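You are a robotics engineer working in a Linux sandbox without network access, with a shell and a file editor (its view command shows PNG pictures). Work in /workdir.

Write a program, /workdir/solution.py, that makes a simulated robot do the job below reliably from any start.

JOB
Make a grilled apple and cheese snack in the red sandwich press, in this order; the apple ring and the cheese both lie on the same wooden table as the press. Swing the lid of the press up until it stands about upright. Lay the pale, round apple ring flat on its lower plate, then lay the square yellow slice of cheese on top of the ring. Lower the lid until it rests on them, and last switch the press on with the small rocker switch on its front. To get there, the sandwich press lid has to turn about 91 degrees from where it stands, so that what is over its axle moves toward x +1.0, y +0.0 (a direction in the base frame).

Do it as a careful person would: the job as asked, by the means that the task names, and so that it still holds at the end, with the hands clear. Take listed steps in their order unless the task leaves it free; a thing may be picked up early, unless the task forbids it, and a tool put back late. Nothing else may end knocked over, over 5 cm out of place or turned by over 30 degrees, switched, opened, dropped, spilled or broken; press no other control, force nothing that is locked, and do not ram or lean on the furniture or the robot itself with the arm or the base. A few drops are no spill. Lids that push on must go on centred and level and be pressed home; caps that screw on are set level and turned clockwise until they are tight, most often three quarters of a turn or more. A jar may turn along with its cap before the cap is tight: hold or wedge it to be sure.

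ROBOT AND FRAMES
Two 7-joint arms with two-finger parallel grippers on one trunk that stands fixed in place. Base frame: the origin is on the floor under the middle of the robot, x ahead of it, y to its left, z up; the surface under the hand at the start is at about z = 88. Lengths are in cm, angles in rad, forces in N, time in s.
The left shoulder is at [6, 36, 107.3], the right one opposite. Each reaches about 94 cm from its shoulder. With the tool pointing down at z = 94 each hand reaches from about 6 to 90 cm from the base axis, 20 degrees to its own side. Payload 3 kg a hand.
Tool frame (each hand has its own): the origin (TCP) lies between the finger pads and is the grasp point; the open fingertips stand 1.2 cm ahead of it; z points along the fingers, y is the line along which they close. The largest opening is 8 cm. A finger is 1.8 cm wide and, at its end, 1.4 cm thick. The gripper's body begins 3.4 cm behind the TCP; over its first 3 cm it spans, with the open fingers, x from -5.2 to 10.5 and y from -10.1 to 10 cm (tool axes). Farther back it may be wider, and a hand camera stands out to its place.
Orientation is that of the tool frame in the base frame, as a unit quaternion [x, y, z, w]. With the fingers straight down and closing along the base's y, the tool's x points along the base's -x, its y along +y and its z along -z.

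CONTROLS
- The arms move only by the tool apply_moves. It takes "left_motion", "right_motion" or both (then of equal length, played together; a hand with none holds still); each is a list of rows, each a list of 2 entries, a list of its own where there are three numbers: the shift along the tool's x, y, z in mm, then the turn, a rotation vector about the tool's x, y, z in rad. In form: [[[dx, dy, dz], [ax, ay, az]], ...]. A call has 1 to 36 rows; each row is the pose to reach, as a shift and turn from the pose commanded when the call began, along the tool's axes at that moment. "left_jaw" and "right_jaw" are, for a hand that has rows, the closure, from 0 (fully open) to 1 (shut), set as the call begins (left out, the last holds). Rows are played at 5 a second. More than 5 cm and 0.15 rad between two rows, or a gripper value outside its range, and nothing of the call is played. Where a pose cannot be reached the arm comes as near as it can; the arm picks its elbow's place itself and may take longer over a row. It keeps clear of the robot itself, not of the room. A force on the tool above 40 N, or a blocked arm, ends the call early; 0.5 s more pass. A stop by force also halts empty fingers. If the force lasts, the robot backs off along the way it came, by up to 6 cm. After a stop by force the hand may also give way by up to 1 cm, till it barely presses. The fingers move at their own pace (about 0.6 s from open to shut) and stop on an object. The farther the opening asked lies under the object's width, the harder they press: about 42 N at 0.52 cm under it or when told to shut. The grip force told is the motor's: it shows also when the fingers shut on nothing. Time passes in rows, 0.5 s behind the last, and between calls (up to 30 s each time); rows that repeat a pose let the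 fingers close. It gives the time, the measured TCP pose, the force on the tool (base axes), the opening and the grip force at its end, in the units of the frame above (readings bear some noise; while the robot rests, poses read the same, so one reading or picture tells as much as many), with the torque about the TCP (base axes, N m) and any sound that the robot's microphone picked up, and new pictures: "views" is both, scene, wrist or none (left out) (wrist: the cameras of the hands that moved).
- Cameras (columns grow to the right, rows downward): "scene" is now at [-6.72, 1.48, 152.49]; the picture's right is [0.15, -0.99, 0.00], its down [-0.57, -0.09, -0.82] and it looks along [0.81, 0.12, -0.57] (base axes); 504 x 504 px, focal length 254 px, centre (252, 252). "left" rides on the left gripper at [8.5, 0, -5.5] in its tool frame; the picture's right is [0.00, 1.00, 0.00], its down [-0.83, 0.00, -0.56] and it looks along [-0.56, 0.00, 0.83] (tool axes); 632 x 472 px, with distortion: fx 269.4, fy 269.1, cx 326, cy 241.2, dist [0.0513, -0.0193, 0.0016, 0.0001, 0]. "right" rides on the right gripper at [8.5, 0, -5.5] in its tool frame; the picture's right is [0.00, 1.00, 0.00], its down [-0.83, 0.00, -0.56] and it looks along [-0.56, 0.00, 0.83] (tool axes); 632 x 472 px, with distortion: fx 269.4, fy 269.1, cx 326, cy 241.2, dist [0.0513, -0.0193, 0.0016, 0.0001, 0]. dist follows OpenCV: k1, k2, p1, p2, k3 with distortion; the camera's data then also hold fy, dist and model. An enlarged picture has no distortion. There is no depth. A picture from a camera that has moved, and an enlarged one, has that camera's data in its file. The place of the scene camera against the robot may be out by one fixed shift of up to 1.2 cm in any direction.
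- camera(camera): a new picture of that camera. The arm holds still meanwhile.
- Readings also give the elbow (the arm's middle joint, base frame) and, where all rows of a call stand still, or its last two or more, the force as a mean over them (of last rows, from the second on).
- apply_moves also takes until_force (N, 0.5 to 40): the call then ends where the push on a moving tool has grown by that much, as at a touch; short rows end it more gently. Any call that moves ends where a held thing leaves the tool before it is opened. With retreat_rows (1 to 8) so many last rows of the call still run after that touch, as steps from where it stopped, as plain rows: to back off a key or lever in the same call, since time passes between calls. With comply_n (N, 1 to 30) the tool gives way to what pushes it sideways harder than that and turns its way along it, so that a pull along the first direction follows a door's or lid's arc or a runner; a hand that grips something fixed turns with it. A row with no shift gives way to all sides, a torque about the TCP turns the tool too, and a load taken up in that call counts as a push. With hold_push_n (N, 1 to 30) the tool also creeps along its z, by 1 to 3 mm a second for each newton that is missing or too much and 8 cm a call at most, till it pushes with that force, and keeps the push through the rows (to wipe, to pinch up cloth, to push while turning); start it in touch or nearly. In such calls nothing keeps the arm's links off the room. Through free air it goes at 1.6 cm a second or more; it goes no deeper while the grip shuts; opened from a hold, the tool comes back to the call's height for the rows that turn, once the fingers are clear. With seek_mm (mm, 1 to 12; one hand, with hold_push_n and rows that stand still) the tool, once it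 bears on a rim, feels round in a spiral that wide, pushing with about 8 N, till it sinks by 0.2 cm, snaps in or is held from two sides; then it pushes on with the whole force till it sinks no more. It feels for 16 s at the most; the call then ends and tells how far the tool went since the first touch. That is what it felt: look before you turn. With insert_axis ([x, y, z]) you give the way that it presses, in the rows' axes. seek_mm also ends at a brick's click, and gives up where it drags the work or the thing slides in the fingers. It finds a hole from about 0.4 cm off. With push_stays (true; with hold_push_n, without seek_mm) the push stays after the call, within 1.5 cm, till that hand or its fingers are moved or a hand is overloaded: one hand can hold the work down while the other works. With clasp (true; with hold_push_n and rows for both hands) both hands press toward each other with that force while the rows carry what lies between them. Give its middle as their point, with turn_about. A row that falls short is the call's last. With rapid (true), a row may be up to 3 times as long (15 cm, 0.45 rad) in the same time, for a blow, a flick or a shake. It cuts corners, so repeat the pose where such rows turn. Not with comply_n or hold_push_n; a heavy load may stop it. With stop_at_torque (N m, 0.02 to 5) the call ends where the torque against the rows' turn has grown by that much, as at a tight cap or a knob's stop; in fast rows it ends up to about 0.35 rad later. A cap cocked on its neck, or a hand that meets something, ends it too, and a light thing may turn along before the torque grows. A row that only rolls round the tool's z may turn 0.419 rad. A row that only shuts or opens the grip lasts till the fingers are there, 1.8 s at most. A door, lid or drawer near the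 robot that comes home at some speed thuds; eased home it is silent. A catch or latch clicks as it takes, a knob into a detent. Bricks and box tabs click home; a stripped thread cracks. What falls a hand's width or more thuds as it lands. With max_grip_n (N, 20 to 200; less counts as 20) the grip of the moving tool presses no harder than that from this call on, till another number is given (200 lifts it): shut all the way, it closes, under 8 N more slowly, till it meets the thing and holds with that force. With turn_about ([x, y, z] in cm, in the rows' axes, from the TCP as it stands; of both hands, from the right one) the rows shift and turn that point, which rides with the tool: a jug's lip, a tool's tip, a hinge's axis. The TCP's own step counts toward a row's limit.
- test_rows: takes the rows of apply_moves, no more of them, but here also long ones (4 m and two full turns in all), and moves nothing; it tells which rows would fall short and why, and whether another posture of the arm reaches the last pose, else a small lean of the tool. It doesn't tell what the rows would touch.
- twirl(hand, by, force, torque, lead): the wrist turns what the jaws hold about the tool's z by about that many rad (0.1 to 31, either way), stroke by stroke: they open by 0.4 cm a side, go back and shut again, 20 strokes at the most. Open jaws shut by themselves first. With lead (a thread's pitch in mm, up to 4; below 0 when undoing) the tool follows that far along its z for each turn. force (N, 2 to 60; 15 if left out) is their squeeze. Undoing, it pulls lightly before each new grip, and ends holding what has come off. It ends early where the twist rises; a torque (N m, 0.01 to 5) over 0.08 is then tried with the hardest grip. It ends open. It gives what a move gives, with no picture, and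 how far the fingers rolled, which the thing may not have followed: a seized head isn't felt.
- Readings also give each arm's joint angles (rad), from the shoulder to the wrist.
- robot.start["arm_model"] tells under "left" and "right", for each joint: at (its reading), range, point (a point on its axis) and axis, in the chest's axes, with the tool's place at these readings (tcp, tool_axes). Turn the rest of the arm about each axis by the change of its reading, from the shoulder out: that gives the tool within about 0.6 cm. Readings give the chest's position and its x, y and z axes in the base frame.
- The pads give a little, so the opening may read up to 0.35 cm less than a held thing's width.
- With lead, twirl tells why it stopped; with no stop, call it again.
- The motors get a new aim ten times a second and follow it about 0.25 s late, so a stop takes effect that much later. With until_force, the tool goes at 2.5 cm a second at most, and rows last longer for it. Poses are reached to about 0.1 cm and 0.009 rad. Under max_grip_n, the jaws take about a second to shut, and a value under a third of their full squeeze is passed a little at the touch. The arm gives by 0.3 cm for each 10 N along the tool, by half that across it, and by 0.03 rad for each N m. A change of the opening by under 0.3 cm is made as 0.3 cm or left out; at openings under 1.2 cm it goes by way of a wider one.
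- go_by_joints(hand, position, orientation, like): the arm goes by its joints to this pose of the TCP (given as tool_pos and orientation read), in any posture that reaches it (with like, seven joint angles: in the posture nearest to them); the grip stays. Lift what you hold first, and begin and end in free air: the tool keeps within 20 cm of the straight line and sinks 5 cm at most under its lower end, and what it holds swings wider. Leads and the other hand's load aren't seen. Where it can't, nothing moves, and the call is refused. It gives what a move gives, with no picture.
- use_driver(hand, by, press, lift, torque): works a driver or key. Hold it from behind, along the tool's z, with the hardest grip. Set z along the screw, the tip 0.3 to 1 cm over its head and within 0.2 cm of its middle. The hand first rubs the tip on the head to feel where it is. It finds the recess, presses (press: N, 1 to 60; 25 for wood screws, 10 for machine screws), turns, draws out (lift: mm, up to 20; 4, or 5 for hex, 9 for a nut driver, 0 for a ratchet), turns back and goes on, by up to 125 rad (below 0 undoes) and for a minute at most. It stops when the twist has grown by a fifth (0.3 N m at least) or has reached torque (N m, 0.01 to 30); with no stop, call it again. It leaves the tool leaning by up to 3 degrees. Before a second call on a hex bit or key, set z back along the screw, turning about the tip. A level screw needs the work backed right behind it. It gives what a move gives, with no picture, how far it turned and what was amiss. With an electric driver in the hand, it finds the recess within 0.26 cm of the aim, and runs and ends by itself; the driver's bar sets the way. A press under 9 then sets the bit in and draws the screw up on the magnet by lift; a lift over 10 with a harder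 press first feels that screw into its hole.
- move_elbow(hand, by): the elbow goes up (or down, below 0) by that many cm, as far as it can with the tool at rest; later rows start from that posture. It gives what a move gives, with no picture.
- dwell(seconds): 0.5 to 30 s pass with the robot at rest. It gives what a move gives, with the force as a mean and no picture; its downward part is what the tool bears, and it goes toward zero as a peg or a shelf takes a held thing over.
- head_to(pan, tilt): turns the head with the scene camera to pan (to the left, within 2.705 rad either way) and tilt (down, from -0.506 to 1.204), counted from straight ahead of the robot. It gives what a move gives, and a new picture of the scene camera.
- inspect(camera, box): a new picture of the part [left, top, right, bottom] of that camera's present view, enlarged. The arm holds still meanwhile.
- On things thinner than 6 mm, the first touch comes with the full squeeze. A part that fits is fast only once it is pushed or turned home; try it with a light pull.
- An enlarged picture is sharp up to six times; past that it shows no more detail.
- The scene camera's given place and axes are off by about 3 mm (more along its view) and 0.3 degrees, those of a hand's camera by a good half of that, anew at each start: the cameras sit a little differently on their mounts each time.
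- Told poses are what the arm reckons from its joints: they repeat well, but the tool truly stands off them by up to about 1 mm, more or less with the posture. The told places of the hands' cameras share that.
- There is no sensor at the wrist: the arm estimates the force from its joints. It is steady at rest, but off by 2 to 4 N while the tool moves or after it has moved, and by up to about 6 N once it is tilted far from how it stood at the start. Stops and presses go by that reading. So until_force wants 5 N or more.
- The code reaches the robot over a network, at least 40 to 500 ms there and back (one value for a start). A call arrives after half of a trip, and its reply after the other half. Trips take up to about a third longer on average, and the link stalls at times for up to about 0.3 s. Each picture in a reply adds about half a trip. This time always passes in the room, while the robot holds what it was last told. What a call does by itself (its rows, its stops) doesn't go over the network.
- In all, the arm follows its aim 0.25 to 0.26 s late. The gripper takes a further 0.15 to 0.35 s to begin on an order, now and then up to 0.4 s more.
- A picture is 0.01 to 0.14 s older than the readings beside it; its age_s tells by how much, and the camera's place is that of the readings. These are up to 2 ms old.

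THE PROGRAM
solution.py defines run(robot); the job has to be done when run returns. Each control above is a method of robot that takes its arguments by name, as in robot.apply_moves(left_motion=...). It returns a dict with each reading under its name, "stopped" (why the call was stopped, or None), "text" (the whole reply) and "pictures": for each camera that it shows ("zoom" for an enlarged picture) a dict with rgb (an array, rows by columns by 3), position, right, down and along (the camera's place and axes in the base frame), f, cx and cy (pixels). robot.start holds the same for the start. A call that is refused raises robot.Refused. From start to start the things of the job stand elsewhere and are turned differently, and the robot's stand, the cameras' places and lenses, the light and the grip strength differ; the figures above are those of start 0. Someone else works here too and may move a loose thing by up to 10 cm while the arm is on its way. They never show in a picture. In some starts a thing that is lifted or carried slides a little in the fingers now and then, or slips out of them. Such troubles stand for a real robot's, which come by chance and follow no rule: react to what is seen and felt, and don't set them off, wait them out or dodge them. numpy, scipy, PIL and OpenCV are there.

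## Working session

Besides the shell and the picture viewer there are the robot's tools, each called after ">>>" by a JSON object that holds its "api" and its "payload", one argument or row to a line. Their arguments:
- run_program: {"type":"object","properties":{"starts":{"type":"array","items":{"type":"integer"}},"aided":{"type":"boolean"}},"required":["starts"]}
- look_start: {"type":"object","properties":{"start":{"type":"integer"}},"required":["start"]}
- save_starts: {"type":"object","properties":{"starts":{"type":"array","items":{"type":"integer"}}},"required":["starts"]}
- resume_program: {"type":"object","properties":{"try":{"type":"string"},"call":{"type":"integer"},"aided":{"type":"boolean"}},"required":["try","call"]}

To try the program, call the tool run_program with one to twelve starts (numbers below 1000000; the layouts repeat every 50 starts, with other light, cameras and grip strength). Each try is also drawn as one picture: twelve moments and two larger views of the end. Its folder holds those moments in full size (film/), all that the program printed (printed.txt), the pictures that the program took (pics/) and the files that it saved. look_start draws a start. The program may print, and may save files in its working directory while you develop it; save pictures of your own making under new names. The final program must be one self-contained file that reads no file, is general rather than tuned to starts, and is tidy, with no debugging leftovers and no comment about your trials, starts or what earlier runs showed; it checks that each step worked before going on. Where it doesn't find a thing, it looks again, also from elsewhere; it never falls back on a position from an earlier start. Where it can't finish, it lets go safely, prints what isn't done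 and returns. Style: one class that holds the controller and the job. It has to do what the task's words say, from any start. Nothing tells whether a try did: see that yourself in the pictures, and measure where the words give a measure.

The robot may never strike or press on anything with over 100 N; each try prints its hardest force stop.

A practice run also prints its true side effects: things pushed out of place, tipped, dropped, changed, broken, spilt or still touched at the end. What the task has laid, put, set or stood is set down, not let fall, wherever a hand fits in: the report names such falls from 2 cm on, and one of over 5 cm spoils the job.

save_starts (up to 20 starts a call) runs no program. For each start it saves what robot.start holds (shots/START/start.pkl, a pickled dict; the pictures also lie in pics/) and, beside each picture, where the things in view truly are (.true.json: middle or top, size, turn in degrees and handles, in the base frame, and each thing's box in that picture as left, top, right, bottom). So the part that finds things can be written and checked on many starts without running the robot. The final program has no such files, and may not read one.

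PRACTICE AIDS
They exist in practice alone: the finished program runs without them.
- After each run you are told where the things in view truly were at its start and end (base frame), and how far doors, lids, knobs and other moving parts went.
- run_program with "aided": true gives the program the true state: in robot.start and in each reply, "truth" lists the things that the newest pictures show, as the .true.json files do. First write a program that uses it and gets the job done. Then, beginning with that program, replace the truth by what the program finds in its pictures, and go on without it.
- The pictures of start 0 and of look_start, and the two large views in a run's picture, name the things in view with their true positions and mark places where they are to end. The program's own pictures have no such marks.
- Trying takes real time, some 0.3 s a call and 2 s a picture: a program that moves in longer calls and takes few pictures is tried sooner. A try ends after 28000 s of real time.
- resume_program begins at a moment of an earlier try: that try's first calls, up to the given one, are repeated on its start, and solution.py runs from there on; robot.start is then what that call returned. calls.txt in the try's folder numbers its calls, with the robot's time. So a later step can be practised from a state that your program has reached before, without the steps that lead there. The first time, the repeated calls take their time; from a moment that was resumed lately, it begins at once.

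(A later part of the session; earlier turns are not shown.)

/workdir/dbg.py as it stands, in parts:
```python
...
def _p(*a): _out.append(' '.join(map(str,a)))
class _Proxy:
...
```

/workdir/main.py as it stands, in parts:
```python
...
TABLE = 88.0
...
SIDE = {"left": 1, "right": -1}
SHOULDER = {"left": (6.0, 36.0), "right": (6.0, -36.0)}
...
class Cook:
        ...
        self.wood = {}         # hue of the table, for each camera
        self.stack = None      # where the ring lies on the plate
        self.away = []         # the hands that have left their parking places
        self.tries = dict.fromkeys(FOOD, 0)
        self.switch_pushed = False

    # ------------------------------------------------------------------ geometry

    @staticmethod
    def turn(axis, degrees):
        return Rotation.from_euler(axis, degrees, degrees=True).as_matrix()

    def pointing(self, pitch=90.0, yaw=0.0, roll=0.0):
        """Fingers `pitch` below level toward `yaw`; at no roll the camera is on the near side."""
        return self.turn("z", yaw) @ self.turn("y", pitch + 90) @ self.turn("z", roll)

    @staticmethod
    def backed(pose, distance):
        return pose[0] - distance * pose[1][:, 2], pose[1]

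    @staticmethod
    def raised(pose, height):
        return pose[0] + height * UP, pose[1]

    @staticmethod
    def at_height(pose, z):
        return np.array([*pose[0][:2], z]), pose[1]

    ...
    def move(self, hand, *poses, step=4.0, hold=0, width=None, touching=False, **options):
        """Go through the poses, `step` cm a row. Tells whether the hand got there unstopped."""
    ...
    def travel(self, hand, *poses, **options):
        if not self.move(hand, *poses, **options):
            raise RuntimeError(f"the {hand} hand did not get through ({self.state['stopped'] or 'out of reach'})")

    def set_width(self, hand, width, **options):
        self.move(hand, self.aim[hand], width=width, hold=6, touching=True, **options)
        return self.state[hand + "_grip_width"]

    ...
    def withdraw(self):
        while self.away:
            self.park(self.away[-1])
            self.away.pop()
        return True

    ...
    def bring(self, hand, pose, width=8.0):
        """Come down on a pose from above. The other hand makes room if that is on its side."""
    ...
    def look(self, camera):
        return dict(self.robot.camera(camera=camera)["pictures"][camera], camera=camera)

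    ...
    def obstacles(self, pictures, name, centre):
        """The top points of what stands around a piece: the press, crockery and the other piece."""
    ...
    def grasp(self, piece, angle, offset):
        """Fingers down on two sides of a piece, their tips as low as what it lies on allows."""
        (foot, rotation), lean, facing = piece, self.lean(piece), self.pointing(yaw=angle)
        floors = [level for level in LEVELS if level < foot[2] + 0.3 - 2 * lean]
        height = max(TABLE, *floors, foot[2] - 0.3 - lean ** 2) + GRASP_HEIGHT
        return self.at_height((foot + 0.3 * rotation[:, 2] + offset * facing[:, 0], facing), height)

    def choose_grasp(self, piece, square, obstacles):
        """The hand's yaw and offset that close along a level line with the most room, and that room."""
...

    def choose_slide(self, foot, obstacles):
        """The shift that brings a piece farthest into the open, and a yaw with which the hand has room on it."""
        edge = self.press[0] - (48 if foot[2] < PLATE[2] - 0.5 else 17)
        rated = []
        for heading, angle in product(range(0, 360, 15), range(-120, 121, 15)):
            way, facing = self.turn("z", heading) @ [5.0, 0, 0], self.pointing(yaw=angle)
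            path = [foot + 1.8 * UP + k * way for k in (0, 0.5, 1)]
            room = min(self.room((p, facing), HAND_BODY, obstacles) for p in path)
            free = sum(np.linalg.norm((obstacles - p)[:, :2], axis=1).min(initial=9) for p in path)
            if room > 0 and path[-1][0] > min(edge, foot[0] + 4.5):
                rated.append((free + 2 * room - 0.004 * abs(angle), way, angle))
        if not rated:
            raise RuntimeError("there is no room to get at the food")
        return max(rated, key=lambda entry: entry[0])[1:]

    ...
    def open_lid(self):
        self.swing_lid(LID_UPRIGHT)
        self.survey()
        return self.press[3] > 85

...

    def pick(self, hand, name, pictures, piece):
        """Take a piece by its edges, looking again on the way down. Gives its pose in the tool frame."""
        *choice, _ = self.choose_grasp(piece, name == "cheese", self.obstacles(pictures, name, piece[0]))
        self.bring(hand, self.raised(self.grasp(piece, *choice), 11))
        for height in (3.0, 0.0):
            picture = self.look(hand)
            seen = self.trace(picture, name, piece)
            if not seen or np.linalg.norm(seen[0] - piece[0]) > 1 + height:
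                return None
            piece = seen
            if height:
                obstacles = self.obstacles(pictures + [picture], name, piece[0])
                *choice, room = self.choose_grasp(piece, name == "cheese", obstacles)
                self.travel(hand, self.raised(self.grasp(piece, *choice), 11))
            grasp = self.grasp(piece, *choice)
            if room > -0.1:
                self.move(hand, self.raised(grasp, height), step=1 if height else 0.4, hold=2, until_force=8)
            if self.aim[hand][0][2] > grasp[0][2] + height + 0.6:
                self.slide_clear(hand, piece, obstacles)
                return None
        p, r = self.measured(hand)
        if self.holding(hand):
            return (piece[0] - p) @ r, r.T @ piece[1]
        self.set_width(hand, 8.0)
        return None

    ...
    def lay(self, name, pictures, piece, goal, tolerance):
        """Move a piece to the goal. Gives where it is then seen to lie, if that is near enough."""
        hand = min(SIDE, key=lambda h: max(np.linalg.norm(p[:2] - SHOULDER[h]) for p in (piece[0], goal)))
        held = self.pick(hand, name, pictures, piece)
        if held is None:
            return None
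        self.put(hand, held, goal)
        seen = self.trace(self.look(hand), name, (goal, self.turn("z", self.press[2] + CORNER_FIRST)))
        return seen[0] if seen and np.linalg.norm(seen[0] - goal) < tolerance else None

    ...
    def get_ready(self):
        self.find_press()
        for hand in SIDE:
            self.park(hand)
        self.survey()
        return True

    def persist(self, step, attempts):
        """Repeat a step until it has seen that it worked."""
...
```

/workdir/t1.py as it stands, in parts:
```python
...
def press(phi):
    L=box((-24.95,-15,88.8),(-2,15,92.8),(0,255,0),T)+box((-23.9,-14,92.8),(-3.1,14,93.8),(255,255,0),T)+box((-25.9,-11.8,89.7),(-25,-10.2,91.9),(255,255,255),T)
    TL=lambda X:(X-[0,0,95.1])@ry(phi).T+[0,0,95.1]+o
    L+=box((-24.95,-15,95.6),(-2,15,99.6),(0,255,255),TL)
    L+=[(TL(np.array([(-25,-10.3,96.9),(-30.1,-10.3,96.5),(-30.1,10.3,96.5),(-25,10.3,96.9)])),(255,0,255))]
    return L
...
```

```bash
cd /workdir; for f in ex8.py ex9.py ex10.py; do echo "=== $f"; cat $f; done; grep -E "choose_grasp|spot" runs/033_start151/log.txt | cut -c1-170; cat runs/033_start151/printed.txt
```

```text
=== ex8.py


_put=Cook.put
def run(robot):
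    p=_Proxy(robot); c=Cook(p)
    T={t['name']:t for t in robot.start['truth']}
    k=int(round(abs(T['apple ring']['yaw'])))
    plan={'apple ring':DROP[k][0],'cheese':DROP[k][1]}
    def put(self,hand,foot,goal):
        name='apple ring' if self.stack is None else 'cheese'
        d=plan.pop(name,None)
        if d is None: return _put(self,hand,foot,goal)
        q,r=self.aim[hand]; z=goal[2]+3.4; a=np.array([*q[:2],z]); b=np.array([*goal[:2],z])
        if d=='on':
            m=np.array([*T['raclette cheese']['centre'][:2],z])+[1.5,1,0]
        else:
            m=a+(b-a)*(self.press[0]-d-a[0])/(b[0]-a[0])
        self.move(hand,(a,r),(m,self.half_upright(r)),step=2,hold=2)
        self.set_width(hand,8.0); _p('DROPPED',name,d)
        self.travel(hand,self.raised(self.aim[hand],9),step=2,hold=2)
    Cook.put=put
    try:
        c.get_ready(); c.open_lid()
        for st in (c.lay_ring,c.lay_cheese):
            if not c.persist(st,7): print('FAILED',st.__name__); break
    finally: pickle.dump(p.log,open('log.pkl','wb')); open('log.txt','w').write('\n'.join(_out)+'\n')
DROP={56:(26.5,26),79:(25.5,28),167:(26.5,26),106:(23.5,26.3),6:(27,27.5),132:(25,26.4),169:(26.3,26.6),100:(26.6,26.2)}
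=== ex9.py

# ---- harness: cheese on the bare plate first; lid arcs cut short once each way
_seen=set()
_lr,_ra,_mv=Cook.lay_ring,Cook.ring_astray,Cook.move
def lr(s):
    if 'r' not in _seen:
        _seen.add('r'); s.stack=s.on_press(PLATE); return True
    return _lr(s)
def ra(s,p):
    if 'a' not in _seen:
        _seen.add('a'); return False
    return _ra(s,p)
def mv(s,hand,*poses,**k):
    if len(poses)==36:
        key=poses[0][0][2]>110
        if key not in _seen:
            _seen.add(key); _mv(s,hand,*poses[:18],**k); s.aim[hand]=s.measured(hand); return False
    return _mv(s,hand,*poses,**k)
Cook.lay_ring,Cook.ring_astray=lr,ra
=== ex10.py

def state(p):
    return ' '.join(f"{k[:8]} {p.T[k]['centre']} {p.T[k]['yaw']}" for k in ('apple ring','raclette cheese') if k in p.T)+f" lid {p.T['sandwich press lid']['now']} z {p.T['sandwich press lid']['centre']}"
def run(robot):
    p=_Proxy(robot); c=Cook(p); c.look('scene'); l=p.T['sandwich press lid']
    c.press=np.array([*l['pivot'][:2],0,l['now']])
    c.survey(); print(state(p)); print(p.T['sandwich press lid']); print(p.T.get('raclette cheese')); print(p.T.get('apple ring'))
    c.close_lid()
    for i in range(4):
        t=p.dwell(seconds=15)['time']; c.look('scene'); print(t,state(p))
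    c.open_lid(); print(state(p))
    open('log.txt','w').write('\n'.join(_out)+'\n')
   > spot apple ring left r42 [25.2, -8.08, 88.0] err [0.0, -0.48, -0.0] dyaw -10 (0.2s)
   > spot apple ring right r42 [25.28, -7.55, 88.0] err [0.08, 0.05, -0.0] dyaw -37 (0.1s)
   > spot apple ring scene r42 [25.35, -7.55, 88.0] err [0.15, 0.05, -0.0] dyaw -10 (0.1s)
   > choose_grasp [-20.0, 0.0] room 1.50 n=320 (0.0s)
   > choose_grasp [30.0, 0.0] room 1.50 n=352 (0.0s)
   > spot apple ring left r42 [29.99, -13.31, 88.0] err [-0.01, -0.51, 0.0] dyaw -10 (0.2s)
   > spot apple ring right r42 [30.14, -12.56, 88.0] err [0.14, 0.24, 0.0] dyaw -10 (0.1s)
   > spot apple ring scene r42 [30.22, -12.79, 88.0] err [0.22, 0.01, 0.0] dyaw -10 (0.1s)
   > choose_grasp [-110.0, 0.0] room 0.65 n=312 (0.0s)
   > choose_grasp [-110.0, 0.0] room 1.50 n=343 (0.0s)
   > spot apple ring left r12 [61.76, -0.87, 93.8] err [0.46, -0.97, 0.0] dyaw -29 (0.0s)
   > spot apple ring right r12 [61.8, 0.82, 93.8] err [0.5, 0.72, 0.0] dyaw -29 (0.0s)
   > spot apple ring scene r12 [62.28, 0.11, 93.8] err [0.98, 0.01, 0.0] dyaw 16 (0.0s)
   > spot cheese left r42 [38.47, -9.45, 88.0] err [0.07, -0.55, 0.05] dyaw -1 (0.1s)
   > spot cheese right r42 [38.12, -8.88, 88.0] err [-0.28, 0.02, 0.05] dyaw -1 (0.1s)
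   > spot cheese scene r42 [38.79, -8.74, 88.0] err [0.39, 0.16, 0.05] dyaw 2 (0.1s)
   > choose_grasp [-98.13, 0.0] room 1.48 n=609 (0.0s)
   > choose_grasp [-7.13, 0.0] room 1.50 n=612 (0.0s)
   > spot apple ring left r12 [61.69, -0.82, 93.8] err [0.39, -0.92, -0.0] dyaw -37 (0.0s)
   > spot apple ring right r12 [61.76, 0.79, 93.8] err [0.46, 0.69, -0.0] dyaw 16 (0.0s)
   > spot apple ring scene r12 [62.37, 0.22, 93.8] err [1.07, 0.12, -0.0] dyaw 34 (0.0s)
   > spot cheese left r42 [38.39, -9.57, 88.0] err [-0.01, -0.57, 0.05] dyaw 1 (0.2s)
   > spot cheese right r42 [38.53, -8.56, 88.0] err [0.13, 0.44, 0.05] dyaw 1 (0.1s)
   > spot cheese scene r42 [38.76, -8.88, 88.0] err [0.36, 0.12, 0.05] dyaw 2 (0.1s)
   > choose_grasp [-97.13, 0.0] room 1.50 n=609 (0.0s)
   > choose_grasp [-9.13, 0.0] room 1.50 n=610 (0.0s)
   > spot apple ring left r12 [61.73, -0.85, 93.8] err [0.43, -0.95, 0.0] dyaw -29 (0.0s)
   > spot apple ring right r12 [61.77, 0.76, 93.8] err [0.47, 0.66, 0.0] dyaw 16 (0.0s)
   > spot apple ring scene r12 [62.3, 0.16, 93.8] err [1.0, 0.06, 0.0] dyaw 16 (0.0s)
   > choose_grasp [-9.25, 0.0] room 1.50 n=601 (0.0s)
   > choose_grasp [-9.25, 0.0] room 1.50 n=605 (0.0s)
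   > spot apple ring left r12 [61.67, -0.88, 93.8] err [0.37, -0.98, 0.0] dyaw -44 (0.0s)
   > spot apple ring right r12 [61.69, 0.83, 93.8] err [0.39, 0.73, 0.0] dyaw 16 (0.0s)
   > spot apple ring scene r12 [62.41, 0.1, 93.8] err [1.11, -0.0, 0.0] dyaw 34 (0.0s)
   > spot cheese left r42 [46.0, -4.44, 88.0] err [0.0, -0.44, 0.05] dyaw 0 (0.2s)
   > spot cheese right r42 [46.08, -3.54, 88.0] err [0.08, 0.46, 0.05] dyaw 0 (0.1s)
   > spot cheese scene r42 [46.38, -3.77, 88.0] err [0.38, 0.23, 0.05] dyaw 0 (0.1s)
   > choose_grasp [-0.0, 1.0] room 0.60 n=1437 (0.1s)
   > choose_grasp [-1.0, 1.0] room 0.81 n=1513 (0.1s)
   > spot apple ring left r42 NONE true [61.3, 0.0, 94.1] (0.2s)
   > spot apple ring right r42 NONE true [61.3, 0.0, 94.1] (0.1s)
   > spot apple ring scene r42 NONE true [61.3, 0.0, 94.1] (0.1s)
The snack is in the press and the press is on.
```

```bash
cd /workdir; cat > patch10.py <<'EOF'
s=open('main.py').read()
old=s[s.index("    def pick(self, hand, name, pictures, piece):"):s.index("        for height in (3.0, 0.0):")]
new='''    def pick(self, hand, name, pictures, piece, choice):
        """Take a piece by its edges, looking again on the way down. Gives its pose in the tool frame."""
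        self.bring(hand, self.raised(self.grasp(piece, *choice), 11))
'''
s=s.replace(old,new)
old=s[s.index("        hand = min(SIDE, key=lambda h: max(np.linalg.norm(p[:2] - SHOULDER[h])"):s.index("        if held is None:")]
new='''        *choice, _ = self.choose_grasp(piece, name == "cheese", self.obstacles(pictures, name, piece[0]))
        hand = self.choose_hand(piece[0], choice[0], goal)
        held = self.pick(hand, name, pictures, piece, choice)
'''
s=s.replace(old,new)
old='''    def choose_slide(self, foot, obstacles):'''
new='''    @staticmethod
    def choose_hand(foot, angle, goal):
        """The hand with the shorter reach, unless this yaw would turn its wrist close to the stop."""
        def strain(hand):
            (x, y), far = foot[:2] - SHOULDER[hand], np.linalg.norm(goal[:2] - SHOULDER[hand])
            return max(np.hypot(x, y), far) + 0.5 * max(0, abs(angle - np.degrees(np.arctan2(y, x))) - 120)

        return min(SIDE, key=strain)

    def choose_slide(self, foot, obstacles):'''
s=s.replace(old,new)
open('main.py','w').write(s)
EOF
python3 patch10.py; diff main_v6.py main.py
cat > ex12.py <<'EOF'

# ---- harness: each piece is let go once at the press's front edge
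_put=Cook.put
def run(robot):
    p=_Proxy(robot); c=Cook(p)
    rng=np.random.default_rng(int(1000*robot.start['left_tool_pos'][0])+7)
    plan={'apple ring':rng.uniform(25.6,27.2),'cheese':rng.uniform(25.6,27.2)}
    def put(self,hand,held,goal):
        name='apple ring' if self.stack is None else 'cheese'
        d=plan.pop(name,None)
        if d is None: return _put(self,hand,held,goal)
        q,r=self.aim[hand]; z=goal[2]+3.4; a=np.array([*q[:2],z]); b=np.array([*goal[:2],z])
        m=a+(b-a)*(self.press[0]-d-a[0])/(b[0]-a[0])
        f=self.pointing(yaw=rng.uniform(-45,45))
        self.move(hand,(a,r),(m,f),step=2,hold=2)
        if rng.random()<0.6:
            self.move(hand,(m-[3.2,0,0],f),step=1,hold=1)
            self.move(hand,self.at_height((m-[3.2,0,0],f),TABLE+1.4),step=.5,hold=1,until_force=6)
            self.move(hand,self.at_height((m,f),self.aim[hand][0][2]+.1),step=.3,hold=1,until_force=5)
        self.set_width(hand,8.0); _p('DROPPED',name,d)
        self.travel(hand,self.raised(self.aim[hand],9),step=2,hold=2)
    Cook.put=put
    try:
        c.get_ready(); c.open_lid()
        for st in (c.lay_ring,c.lay_cheese):
            if not c.persist(st,8): print('FAILED',st.__name__); break
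        c.withdraw(); c.look('scene')
    finally: pickle.dump(p.log,open('log.pkl','wb')); open('log.txt','w').write('\n'.join(_out)+'\n')
EOF
cat main.py dbg.py ex12.py > solution.py; python3 -c "import ast;ast.parse(open('solution.py').read())"
```

```text
516a517,525
>     @staticmethod
>     def choose_hand(foot, angle, goal):
>         """The hand with the shorter reach, unless this yaw would turn its wrist close to the stop."""
>         def strain(hand):
>             (x, y), far = foot[:2] - SHOULDER[hand], np.linalg.norm(goal[:2] - SHOULDER[hand])
>             return max(np.hypot(x, y), far) + 0.5 * max(0, abs(angle - np.degrees(np.arctan2(y, x))) - 120)
> 
>         return min(SIDE, key=strain)
> 
590c599
<     def pick(self, hand, name, pictures, piece):
---
>     def pick(self, hand, name, pictures, piece, choice):
592d600
<         *choice, _ = self.choose_grasp(piece, name == "cheese", self.obstacles(pictures, name, piece[0]))
643,644c651,653
<         hand = min(SIDE, key=lambda h: max(np.linalg.norm(p[:2] - SHOULDER[h]) for p in (piece[0], goal)))
<         held = self.pick(hand, name, pictures, piece)
---
>         *choice, _ = self.choose_grasp(piece, name == "cheese", self.obstacles(pictures, name, piece[0]))
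>         hand = self.choose_hand(piece[0], choice[0], goal)
>         held = self.pick(hand, name, pictures, piece, choice)
```

>>> {"api": "run_program", "payload": {
  "starts": [151,37,44,3,7,12,18,21,25,29],
  "aided": true
}}

```text
start 151: the program ran to its end; ended at 309 s after 137 calls; force stops 0; side effects: none; picture: runs/034_start151/film.png
truly, at the start (base frame, cm): sandwich press lid middle [60.3, 0.0, 97.3], turned to -0.0 degrees (shut 0.0, open 100.0); apple ring middle [25.2, -7.6, 88.3], turned 100.0 degrees; raclette cheese middle [38.4, -8.9, 88.4], turned -7.0 degrees; sandwich press switch middle [48.9, -11.0, 90.8], turned to -7.0 degrees (shut -7.0, open 7.0); nut mill crank middle [56.6, -42.0, 102.5], turned to 0.0 degrees (shut 0.0, open 360.0)
truly, at the end (base frame, cm): sandwich press lid middle [78.9, 0.0, 108.6], turned to 100.0 degrees (shut 0.0, open 100.0); apple ring middle [60.8, -0.3, 94.1], turned 103.0 degrees; second sandwich press plate top [60.9, 0.0, 93.8], turned -90.0 degrees; raclette cheese middle [60.9, -0.3, 94.9], turned 128.0 degrees; sandwich press switch middle [48.9, -11.0, 90.8], turned to -7.0 degrees (shut -7.0, open 7.0); nut mill crank middle [56.6, -42.0, 102.5], turned to 0.0 degrees (shut 0.0, open 360.0); white egg middle [34.0, -23.0, 94.2], turned -91.0 degrees; white egg middle [27.0, -23.0, 94.2], turned -91.0 degrees; baking bowl middle [35.0, -42.0, 91.0], turned 144.0 degrees; chilled dough ball middle [35.6, 41.9, 89.6], turned -91.0 degrees; chilled dough ball middle [30.1, 41.9, 89.6], turned -91.0 degrees; wafer iron dial middle [49.8, 39.5, 92.2], turned to 0.0 degrees (shut 0.0, open 60.0); chilled dough ball middle [35.6, 47.7, 89.6], turned -91.0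 degrees; chilled dough ball middle [30.1, 47.7, 89.6], turned -91.0 degrees; egg cup middle [34.0, -23.0, 90.2], turned -90.0 degrees; wafer iron lid middle [62.1, 44.0, 98.5], turned to -0.0 degrees (shut 0.0, open 100.0)
truly, parts that move: sandwich press lid turns from 0 (shut) to 100 (open) degrees: -0 at the start, -0 to 100 on the way, 100 at the end; sandwich press switch turns from -7 (shut) to 7 (open) degrees: -7 at the start, -7 to -7 on the way, -7 at the end; nut mill crank turns from 0 (shut) to 360 (open) degrees: 0 at the start, 0 to 0 on the way, 0 at the end; wafer iron dial turns from 0 (shut) to 60 (open) degrees: 0 at the start, 0 to 0 on the way, 0 at the end; wafer iron lid turns from 0 (shut) to 100 (open) degrees: -0 at the start, -0 to -0 on the way, -0 at the end; top tin drawer slides from 0 (shut) to 410 (open) mm: 0 at the start, 0 to 0 on the way, 0 at the end; middle tin drawer slides from 0 (shut) to 410 (open) mm: 0 at the start, 0 to 0 on the way, 0 at the end

start 37: the program ran to its end; ended at 239 s after 112 calls; force stops 0; side effects: none; picture: runs/034_start37/film.png
truly, at the start (base frame, cm): sandwich press lid middle [70.3, 5.0, 97.3], turned to -0.0 degrees (shut 0.0, open 100.0); apple ring middle [49.1, 7.7, 88.3], turned -24.0 degrees; raclette cheese middle [34.4, 5.2, 88.4], turned 162.0 degrees; sandwich press switch middle [58.9, -6.0, 90.8], turned to -7.0 degrees (shut -7.0, open 7.0)
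truly, at the end (base frame, cm): sandwich press lid middle [88.9, 5.0, 108.6], turned to 100.0 degrees (shut 0.0, open 100.0); apple ring middle [70.7, 4.9, 94.1], turned -23.0 degrees; second sandwich press plate top [70.9, 5.0, 93.8], turned -90.0 degrees; raclette cheese middle [70.9, 4.7, 94.9], turned 135.0 degrees; sandwich press switch middle [58.9, -6.0, 90.8], turned to -7.0 degrees (shut -7.0, open 7.0); white egg middle [37.0, -18.0, 94.2], turned -91.0 degrees; baking bowl middle [45.0, -37.0, 91.0], turned 144.0 degrees; white egg middle [44.0, -18.0, 94.2], turned -91.0 degrees; chilled dough ball middle [40.1, 46.9, 89.6], turned -91.0 degrees; nut mill crank middle [66.6, -37.0, 102.5], turned to 0.0 degrees (shut 0.0, open 360.0); chilled dough ball middle [45.6, 46.9, 89.6], turned -91.0 degrees; wafer plate middle [42.0, 23.0, 89.2], turned -90.0 degrees; chilled dough ball middle [40.1, 52.7, 89.6], turned -91.0 degrees; egg cup middle [37.0, -18.0, 90.2], turned -90.0 degrees
truly, parts that move: sandwich press lid turns from 0 (shut) to 100 (open) degrees: -0 at the start, -0 to 100 on the way, 100 at the end; sandwich press switch turns from -7 (shut) to 7 (open) degrees: -7 at the start, -7 to -7 on the way, -7 at the end; nut mill crank turns from 0 (shut) to 360 (open) degrees: 0 at the start, 0 to 0 on the way, 0 at the end; wafer iron dial turns from 0 (shut) to 60 (open) degrees: 0 at the start, 0 to 0 on the way, 0 at the end; top tin drawer slides from 0 (shut) to 410 (open) mm: 0 at the start, 0 to 0 on the way, 0 at the end; wafer iron lid turns from 0 (shut) to 100 (open) degrees: -0 at the start, -0 to -0 on the way, -0 at the end

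start 44: the program ran to its end; ended at 238 s after 116 calls; force stops 1, the hardest at 40 N; side effects: none; picture: runs/034_start44/film.png
truly, at the start (base frame, cm): sandwich press lid middle [60.3, 5.0, 97.3], turned to -0.0 degrees (shut 0.0, open 100.0); apple ring middle [39.2, -6.5, 88.3], turned -117.0 degrees; raclette cheese middle [25.7, 5.4, 88.4], turned -138.0 degrees; sandwich press switch middle [48.9, -6.0, 90.8], turned to -7.0 degrees (shut -7.0, open 7.0)
truly, at the end (base frame, cm): sandwich press lid middle [78.9, 5.0, 108.6], turned to 100.0 degrees (shut 0.0, open 100.0); apple ring middle [60.9, 5.2, 94.1], turned 158.0 degrees; second sandwich press plate top [60.9, 5.0, 93.8], turned -90.0 degrees; raclette cheese middle [61.0, 5.0, 94.9], turned 136.0 degrees; sandwich press switch middle [48.9, -6.0, 90.8], turned to -7.0 degrees (shut -7.0, open 7.0); nut mill crank middle [56.6, -37.0, 102.5], turned to 0.0 degrees (shut 0.0, open 360.0); baking bowl middle [35.0, -37.0, 91.0], turned 144.0 degrees; white egg middle [34.0, -18.0, 94.2], turned -91.0 degrees; white egg middle [27.0, -18.0, 94.2], turned -91.0 degrees; wafer iron dial middle [49.8, 44.5, 92.2], turned to 0.0 degrees (shut 0.0, open 60.0); chilled dough ball middle [35.6, 46.9, 89.6], turned -91.0 degrees; chilled dough ball middle [30.1, 46.9, 89.6], turned -91.0 degrees; wafer plate middle [32.0, 23.0, 89.2], turned -90.0 degrees; chilled dough ball middle [35.6, 52.7, 89.6], turned -91.0 degrees; chilled dough ball middle [30.1, 52.7, 89.6], turned -91.0 degrees; wafer iron lid middle [62.1, 49.0, 98.5], turned to -0.0 degrees (shut 0.0, open 100.0)
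truly, parts that move: sandwich press lid turns from 0 (shut) to 100 (open) degrees: -0 at the start, -0 to 100 on the way, 100 at the end; sandwich press switch turns from -7 (shut) to 7 (open) degrees: -7 at the start, -7 to -5.1 on the way, -7 at the end; wafer iron dial turns from 0 (shut) to 60 (open) degrees: 0 at the start, 0 to 0 on the way, 0 at the end; wafer iron lid turns from 0 (shut) to 100 (open) degrees: -0 at the start, -0 to -0 on the way, -0 at the end; nut mill crank turns from 0 (shut) to 360 (open) degrees: 0 at the start, 0 to 0 on the way, 0 at the end; top tin drawer slides from 0 (shut) to 410 (open) mm: 0 at the start, 0 to 0 on the way, 0 at the end; middle tin drawer slides from 0 (shut) to 410 (open) mm: 0 at the start, 0 to 0 on the way, 0 at the end

start 3: the program ran to its end; ended at 385 s after 191 calls; force stops 0; side effects: none; picture: runs/034_start3/film.png
truly, at the start (base frame, cm): sandwich press lid middle [65.3, -5.0, 97.3], turned to -0.0 degrees (shut 0.0, open 100.0); apple ring middle [48.6, -6.3, 88.3], turned 103.0 degrees; raclette cheese middle [29.5, -9.1, 88.4], turned -59.0 degrees; sandwich press switch middle [53.9, -16.0, 90.8], turned to -7.0 degrees (shut -7.0, open 7.0)
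truly, at the end (base frame, cm): sandwich press lid middle [83.9, -5.0, 108.6], turned to 100.0 degrees (shut 0.0, open 100.0); apple ring middle [66.2, -4.8, 94.1], turned 150.0 degrees; second sandwich press plate top [65.9, -5.0, 93.8], turned -90.0 degrees; raclette cheese middle [66.3, -4.8, 94.9], turned -37.0 degrees; sandwich press switch middle [53.9, -16.0, 90.8], turned to -7.0 degrees (shut -7.0, open 7.0); white egg middle [32.0, -28.0, 94.2], turned -91.0 degrees; white egg middle [39.0, -28.0, 94.2], turned -91.0 degrees; chilled dough ball middle [35.1, 36.9, 89.6], turned -91.0 degrees; nut mill crank middle [61.6, -47.0, 102.5], turned to 0.0 degrees (shut 0.0, open 360.0); chilled dough ball middle [40.6, 36.9, 89.6], turned -91.0 degrees; chilled dough ball middle [35.1, 42.7, 89.6], turned -91.0 degrees; egg cup middle [32.0, -28.0, 90.2], turned -90.0 degrees; chilled dough ball middle [40.6, 42.7, 89.6], turned -91.0 degrees; baking bowl middle [40.0, -47.0, 91.0], turned 144.0 degrees; egg cup middle [39.0, -28.0, 90.2], turned -90.0 degrees; chilled dough ball middle [35.1, 48.5, 89.6], turned -91.0 degrees
truly, parts that move: sandwich press lid turns from 0 (shut) to 100 (open) degrees: -0 at the start, -0 to 100 on the way, 100 at the end; sandwich press switch turns from -7 (shut) to 7 (open) degrees: -7 at the start, -7 to -7 on the way, -7 at the end; wafer iron dial turns from 0 (shut) to 60 (open) degrees: 0 at the start, 0 to 0 on the way, 0 at the end; nut mill crank turns from 0 (shut) to 360 (open) degrees: 0 at the start, 0 to 0 on the way, 0 at the end; top tin drawer slides from 0 (shut) to 410 (open) mm: 0 at the start, 0 to 0 on the way, 0 at the end; wafer iron lid turns from 0 (shut) to 100 (open) degrees: -0 at the start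, -0 to -0 on the way, -0 at the end

start 7: the program ran to its end; ended at 236 s after 120 calls; force stops 0; side effects: none; picture: runs/034_start7/film.png
truly, at the start (base frame, cm): sandwich press lid middle [65.3, -5.0, 97.3], turned to -0.0 degrees (shut 0.0, open 100.0); apple ring middle [29.2, -18.7, 88.3], turned 20.0 degrees; raclette cheese middle [44.9, -7.3, 88.4], turned -144.0 degrees; sandwich press switch middle [53.9, -16.0, 90.8], turned to -7.0 degrees (shut -7.0, open 7.0)
truly, at the end (base frame, cm): sandwich press lid middle [84.0, -5.0, 108.6], turned to 100.0 degrees (shut 0.0, open 100.0); apple ring middle [66.5, -4.6, 94.1], turned 67.0 degrees; second sandwich press plate top [66.0, -4.9, 93.8], turned -90.0 degrees; raclette cheese middle [65.6, -5.5, 94.9], turned -135.0 degrees; sandwich press switch middle [53.9, -15.9, 90.8], turned to -7.0 degrees (shut -7.0, open 7.0); white egg middle [32.0, -28.0, 94.2], turned -91.0 degrees; white egg middle [39.0, -28.0, 94.2], turned -91.0 degrees; chilled dough ball middle [35.1, 36.9, 89.6], turned -91.0 degrees; nut mill crank middle [61.6, -47.0, 102.5], turned to 0.0 degrees (shut 0.0, open 360.0); chilled dough ball middle [40.6, 36.9, 89.6], turned -91.0 degrees; chilled dough ball middle [35.1, 42.7, 89.6], turned -91.0 degrees; egg cup middle [32.0, -28.0, 90.2], turned -90.0 degrees; baking bowl middle [40.0, -47.0, 91.0], turned 144.0 degrees; egg cup middle [39.0, -28.0, 90.2], turned -90.0 degrees; chilled dough ball middle [40.6, 42.7, 89.6], turned -91.0 degrees; chilled dough ball middle [35.1, 48.5, 89.6], turned -91.0 degrees
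truly, parts that move: sandwich press lid turns from 0 (shut) to 100 (open) degrees: -0 at the start, -0 to 100 on the way, 100 at the end; sandwich press switch turns from -7 (shut) to 7 (open) degrees: -7 at the start, -7 to -7 on the way, -7 at the end; wafer iron dial turns from 0 (shut) to 60 (open) degrees: 0 at the start, 0 to 0 on the way, 0 at the end; nut mill crank turns from 0 (shut) to 360 (open) degrees: 0 at the start, 0 to 0 on the way, 0 at the end; top tin drawer slides from 0 (shut) to 410 (open) mm: 0 at the start, 0 to 0 on the way, 0 at the end; wafer iron lid turns from 0 (shut) to 100 (open) degrees: -0 at the start, -0 to -0 on the way, -0 at the end

start 12: the program ran to its end; ended at 311 s after 149 calls; force stops 0; side effects: none; picture: runs/034_start12/film.png
truly, at the start (base frame, cm): sandwich press lid middle [70.3, 5.0, 97.3], turned to -0.0 degrees (shut 0.0, open 100.0); apple ring middle [34.6, -8.5, 88.3], turned 44.0 degrees; raclette cheese middle [51.4, -1.4, 88.4], turned -65.0 degrees; sandwich press switch middle [58.9, -6.0, 90.8], turned to -7.0 degrees (shut -7.0, open 7.0)
truly, at the end (base frame, cm): sandwich press lid middle [90.6, 4.9, 108.6], turned to 100.0 degrees (shut 0.0, open 100.0); apple ring middle [73.3, 5.0, 94.1], turned -23.0 degrees; second sandwich press plate top [72.6, 5.8, 93.8], turned -93.0 degrees; raclette cheese middle [73.3, 4.9, 94.9], turned -151.0 degrees; sandwich press switch middle [60.0, -4.5, 90.8], turned to -7.0 degrees (shut -7.0, open 7.0); white egg middle [37.0, -18.0, 94.2], turned -91.0 degrees; baking bowl middle [45.0, -37.0, 91.0], turned 144.0 degrees; white egg middle [44.0, -18.0, 94.2], turned -91.0 degrees; chilled dough ball middle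 [40.1, 46.9, 89.6], turned -91.0 degrees; nut mill crank middle [66.6, -37.0, 102.5], turned to 0.0 degrees (shut 0.0, open 360.0); chilled dough ball middle [45.6, 46.9, 89.6], turned -91.0 degrees; wafer plate middle [42.0, 23.0, 89.2], turned -90.0 degrees; chilled dough ball middle [40.1, 52.7, 89.6], turned -91.0 degrees; egg cup middle [37.0, -18.0, 90.2], turned -90.0 degrees
truly, parts that move: sandwich press lid turns from 0 (shut) to 100 (open) degrees: -0 at the start, -0 to 100 on the way, 100 at the end; sandwich press switch turns from -7 (shut) to 7 (open) degrees: -7 at the start, -7 to -7 on the way, -7 at the end; nut mill crank turns from 0 (shut) to 360 (open) degrees: 0 at the start, 0 to 0 on the way, 0 at the end; wafer iron dial turns from 0 (shut) to 60 (open) degrees: 0 at the start, 0 to 0 on the way, 0 at the end; top tin drawer slides from 0 (shut) to 410 (open) mm: 0 at the start, 0 to 0 on the way, 0 at the end; wafer iron lid turns from 0 (shut) to 100 (open) degrees: -0 at the start, -0 to -0 on the way, -0 at the end; middle tin drawer slides from 0 (shut) to 410 (open) mm: 0 at the start, 0 to 0 on the way, 0 at the end

start 18: the program ran to its end; ended at 231 s after 107 calls; force stops 1, the hardest at 40 N; side effects: none; picture: runs/034_start18/film.png
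truly, at the start (base frame, cm): sandwich press lid middle [65.3, 0.0, 97.3], turned to -0.0 degrees (shut 0.0, open 100.0); apple ring middle [47.8, -22.1, 88.3], turned -13.0 degrees; raclette cheese middle [41.8, -0.1, 88.4], turned 54.0 degrees; sandwich press switch middle [53.9, -11.0, 90.8], turned to -7.0 degrees (shut -7.0, open 7.0)
truly, at the end (base frame, cm): sandwich press lid middle [83.9, 0.0, 108.6], turned to 100.0 degrees (shut 0.0, open 100.0); apple ring middle [66.0, -0.3, 94.1], turned -45.0 degrees; second sandwich press plate top [65.9, 0.0, 93.8], turned -90.0 degrees; raclette cheese middle [66.1, -0.4, 94.9], turned 148.0 degrees; sandwich press switch middle [53.9, -11.0, 90.8], turned to -7.0 degrees (shut -7.0, open 7.0); white egg middle [32.0, -23.0, 94.2], turned -91.0 degrees; white egg middle [39.0, -23.0, 94.2], turned -91.0 degrees; nut mill crank middle [61.6, -42.0, 102.5], turned to 0.0 degrees (shut 0.0, open 360.0); baking bowl middle [40.0, -42.0, 91.0], turned 144.0 degrees; chilled dough ball middle [35.1, 41.9, 89.6], turned -91.0 degrees; chilled dough ball middle [40.6, 41.9, 89.6], turned -91.0 degrees; chilled dough ball middle [35.1, 47.7, 89.6], turned -91.0 degrees; egg cup middle [32.0, -23.0, 90.2], turned -90.0 degrees; egg cup middle [39.0, -23.0, 90.2], turned -90.0 degrees; chilled dough ball middle [40.6, 47.7, 89.6], turned -91.0 degrees; wafer iron dial middle [54.8, 39.5, 92.2], turned to 0.0 degrees (shut 0.0, open 60.0)
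truly, parts that move: sandwich press lid turns from 0 (shut) to 100 (open) degrees: -0 at the start, -0 to 100 on the way, 100 at the end; sandwich press switch turns from -7 (shut) to 7 (open) degrees: -7 at the start, -7 to -7 on the way, -7 at the end; wafer iron dial turns from 0 (shut) to 60 (open) degrees: 0 at the start, 0 to 0 on the way, 0 at the end; nut mill crank turns from 0 (shut) to 360 (open) degrees: 0 at the start, 0 to 0 on the way, 0 at the end; top tin drawer slides from 0 (shut) to 410 (open) mm: 0 at the start, 0 to 0 on the way, 0 at the end; middle tin drawer slides from 0 (shut) to 410 (open) mm: 0 at the start, 0 to 0 on the way, 0 at the end

start 21: the program ran to its end; ended at 217 s after 102 calls; force stops 0; side effects: cheese slice tipped; picture: runs/034_start21/film.png
truly, at the start (base frame, cm): sandwich press lid middle [70.3, 0.0, 97.3], turned to -0.0 degrees (shut 0.0, open 100.0); apple ring middle [48.5, -8.2, 88.3], turned -121.0 degrees; raclette cheese middle [35.1, -2.6, 88.4], turned 77.0 degrees; sandwich press switch middle [58.9, -11.0, 90.8], turned to -7.0 degrees (shut -7.0, open 7.0)
truly, at the end (base frame, cm): sandwich press lid middle [88.9, 0.0, 108.6], turned to 100.0 degrees (shut 0.0, open 100.0); apple ring middle [71.1, -0.1, 94.1], turned -113.0 degrees; second sandwich press plate top [70.9, 0.0, 93.8], turned -90.0 degrees; raclette cheese middle [71.2, -0.4, 94.9], turned -135.0 degrees; sandwich press switch middle [58.9, -11.0, 90.8], turned to -7.0 degrees (shut -7.0, open 7.0); white egg middle [37.0, -23.0, 94.2], turned -91.0 degrees; white egg middle [44.0, -23.0, 94.2], turned -91.0 degrees; chilled dough ball middle [40.1, 41.9, 89.6], turned -91.0 degrees; baking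 bowl middle [45.0, -42.0, 91.0], turned 144.0 degrees; chilled dough ball middle [45.6, 41.9, 89.6], turned -91.0 degrees; chilled dough ball middle [40.1, 47.7, 89.6], turned -91.0 degrees; egg cup middle [37.0, -23.0, 90.2], turned -90.0 degrees; nut mill crank middle [66.6, -42.0, 102.5], turned to 0.0 degrees (shut 0.0, open 360.0); egg cup middle [44.0, -23.0, 90.2], turned -90.0 degrees; chilled dough ball middle [45.6, 47.7, 89.6], turned -91.0 degrees; dough tray middle [43.0, 48.0, 89.0], turned -90.0 degrees
truly, parts that move: sandwich press lid turns from 0 (shut) to 100 (open) degrees: -0 at the start, -0 to 100 on the way, 100 at the end; sandwich press switch turns from -7 (shut) to 7 (open) degrees: -7 at the start, -7 to -7 on the way, -7 at the end; nut mill crank turns from 0 (shut) to 360 (open) degrees: 0 at the start, 0 to 0 on the way, 0 at the end; wafer iron dial turns from 0 (shut) to 60 (open) degrees: 0 at the start, 0 to 0 on the way, 0 at the end; top tin drawer slides from 0 (shut) to 410 (open) mm: 0 at the start, 0 to 0 on the way, 0 at the end; wafer iron lid turns from 0 (shut) to 100 (open) degrees: -0 at the start, -0 to -0 on the way, -0 at the end; middle tin drawer slides from 0 (shut) to 410 (open) mm: 0 at the start, 0 to 0 on the way, 0 at the end

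start 25: the program ran to its end; ended at 295 s after 146 calls; force stops 0; side effects: none; picture: runs/034_start25/film.png
truly, at the start (base frame, cm): sandwich press lid middle [60.3, 0.0, 97.3], turned to -0.0 degrees (shut 0.0, open 100.0); apple ring middle [36.7, -11.0, 88.3], turned -6.0 degrees; raclette cheese middle [39.3, 3.3, 88.4], turned 155.0 degrees; sandwich press switch middle [48.9, -11.0, 90.8], turned to -7.0 degrees (shut -7.0, open 7.0)
truly, at the end (base frame, cm): sandwich press lid middle [79.0, 0.0, 108.6], turned to 100.0 degrees (shut 0.0, open 100.0); apple ring middle [61.0, -0.4, 94.1], turned 67.0 degrees; second sandwich press plate top [61.0, 0.0, 93.8], turned -90.0 degrees; raclette cheese middle [61.0, -0.4, 94.9], turned -135.0 degrees; sandwich press switch middle [48.9, -11.0, 90.8], turned to -7.0 degrees (shut -7.0, open 7.0); nut mill crank middle [56.6, -42.0, 102.5], turned to 0.0 degrees (shut 0.0, open 360.0); white egg middle [34.0, -23.0, 94.2], turned -91.0 degrees; white egg middle [27.0, -23.0, 94.2], turned -91.0 degrees; baking bowl middle [35.0, -42.0, 91.0], turned 144.0 degrees; chilled dough ball middle [35.6, 41.9, 89.6], turned -91.0 degrees; chilled dough ball middle [30.1, 41.9, 89.6], turned -91.0 degrees; wafer iron dial middle [49.8, 39.5, 92.2], turned to 0.0 degrees (shut 0.0, open 60.0); chilled dough ball middle [35.6, 47.7, 89.6], turned -91.0 degrees; chilled dough ball middle [30.1, 47.7, 89.6], turned -91.0 degrees; egg cup middle [34.0, -23.0, 90.2], turned -90.0 degrees; wafer iron lid middle [62.1, 44.0, 98.5], turned to -0.0 degrees (shut 0.0, open 100.0)
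truly, parts that move: sandwich press lid turns from 0 (shut) to 100 (open) degrees: -0 at the start, -0 to 100 on the way, 100 at the end; sandwich press switch turns from -7 (shut) to 7 (open) degrees: -7 at the start, -7 to -6.9 on the way, -7 at the end; wafer iron dial turns from 0 (shut) to 60 (open) degrees: 0 at the start, 0 to 0 on the way, 0 at the end; wafer iron lid turns from 0 (shut) to 100 (open) degrees: -0 at the start, -0 to -0 on the way, -0 at the end; nut mill crank turns from 0 (shut) to 360 (open) degrees: 0 at the start, 0 to 0 on the way, 0 at the end; top tin drawer slides from 0 (shut) to 410 (open) mm: 0 at the start, 0 to 0 on the way, 0 at the end; middle tin drawer slides from 0 (shut) to 410 (open) mm: 0 at the start, 0 to 0 on the way, 0 at the end

start 29: the program ran to its end; ended at 393 s after 160 calls; force stops 0; side effects: none; picture: runs/034_start29/film.png
truly, at the start (base frame, cm): sandwich press lid middle [70.3, 0.0, 97.3], turned to -0.0 degrees (shut 0.0, open 100.0); apple ring middle [53.3, -5.9, 88.3], turned -168.0 degrees; raclette cheese middle [42.1, -15.5, 88.4], turned -89.0 degrees
truly, at the end (base frame, cm): sandwich press lid middle [88.9, 0.0, 108.6], turned to 100.0 degrees (shut 0.0, open 100.0); apple ring middle [71.3, -0.3, 94.1], turned -93.0 degrees; second sandwich press plate top [70.9, 0.0, 93.8], turned -90.0 degrees; raclette cheese middle [71.5, -0.2, 94.9], turned 46.0 degrees; sandwich press switch middle [58.9, -11.0, 90.8], turned to -7.0 degrees (shut -7.0, open 7.0); white egg middle [37.0, -23.0, 94.2], turned -91.0 degrees; white egg middle [44.0, -23.0, 94.2], turned -91.0 degrees; chilled dough ball middle [40.1, 41.9, 89.6], turned -91.0 degrees;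 baking bowl middle [45.0, -42.0, 91.0], turned 144.0 degrees; chilled dough ball middle [45.6, 41.9, 89.6], turned -91.0 degrees; chilled dough ball middle [40.1, 47.7, 89.6], turned -91.0 degrees; egg cup middle [37.0, -23.0, 90.2], turned -90.0 degrees; nut mill crank middle [66.6, -42.0, 102.5], turned to 0.0 degrees (shut 0.0, open 360.0); chilled dough ball middle [45.6, 47.7, 89.6], turned -91.0 degrees; egg cup middle [44.0, -23.0, 90.2], turned -90.0 degrees; dough tray middle [43.0, 48.0, 89.0], turned -90.0 degrees
truly, parts that move: sandwich press lid turns from 0 (shut) to 100 (open) degrees: -0 at the start, -0 to 100 on the way, 100 at the end; nut mill crank turns from 0 (shut) to 360 (open) degrees: 0 at the start, 0 to 0 on the way, 0 at the end; sandwich press switch turns from -7 (shut) to 7 (open) degrees: -7 at the start, -7 to -7 on the way, -7 at the end; wafer iron dial turns from 0 (shut) to 60 (open) degrees: 0 at the start, 0 to 0 on the way, 0 at the end; top tin drawer slides from 0 (shut) to 410 (open) mm: 0 at the start, 0 to 0 on the way, 0 at the end; wafer iron lid turns from 0 (shut) to 100 (open) degrees: -0 at the start, -0 to -0 on the way, -0 at the end; middle tin drawer slides from 0 (shut) to 410 (open) mm: 0 at the start, 0 to 0 on the way, 0 at the end
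```

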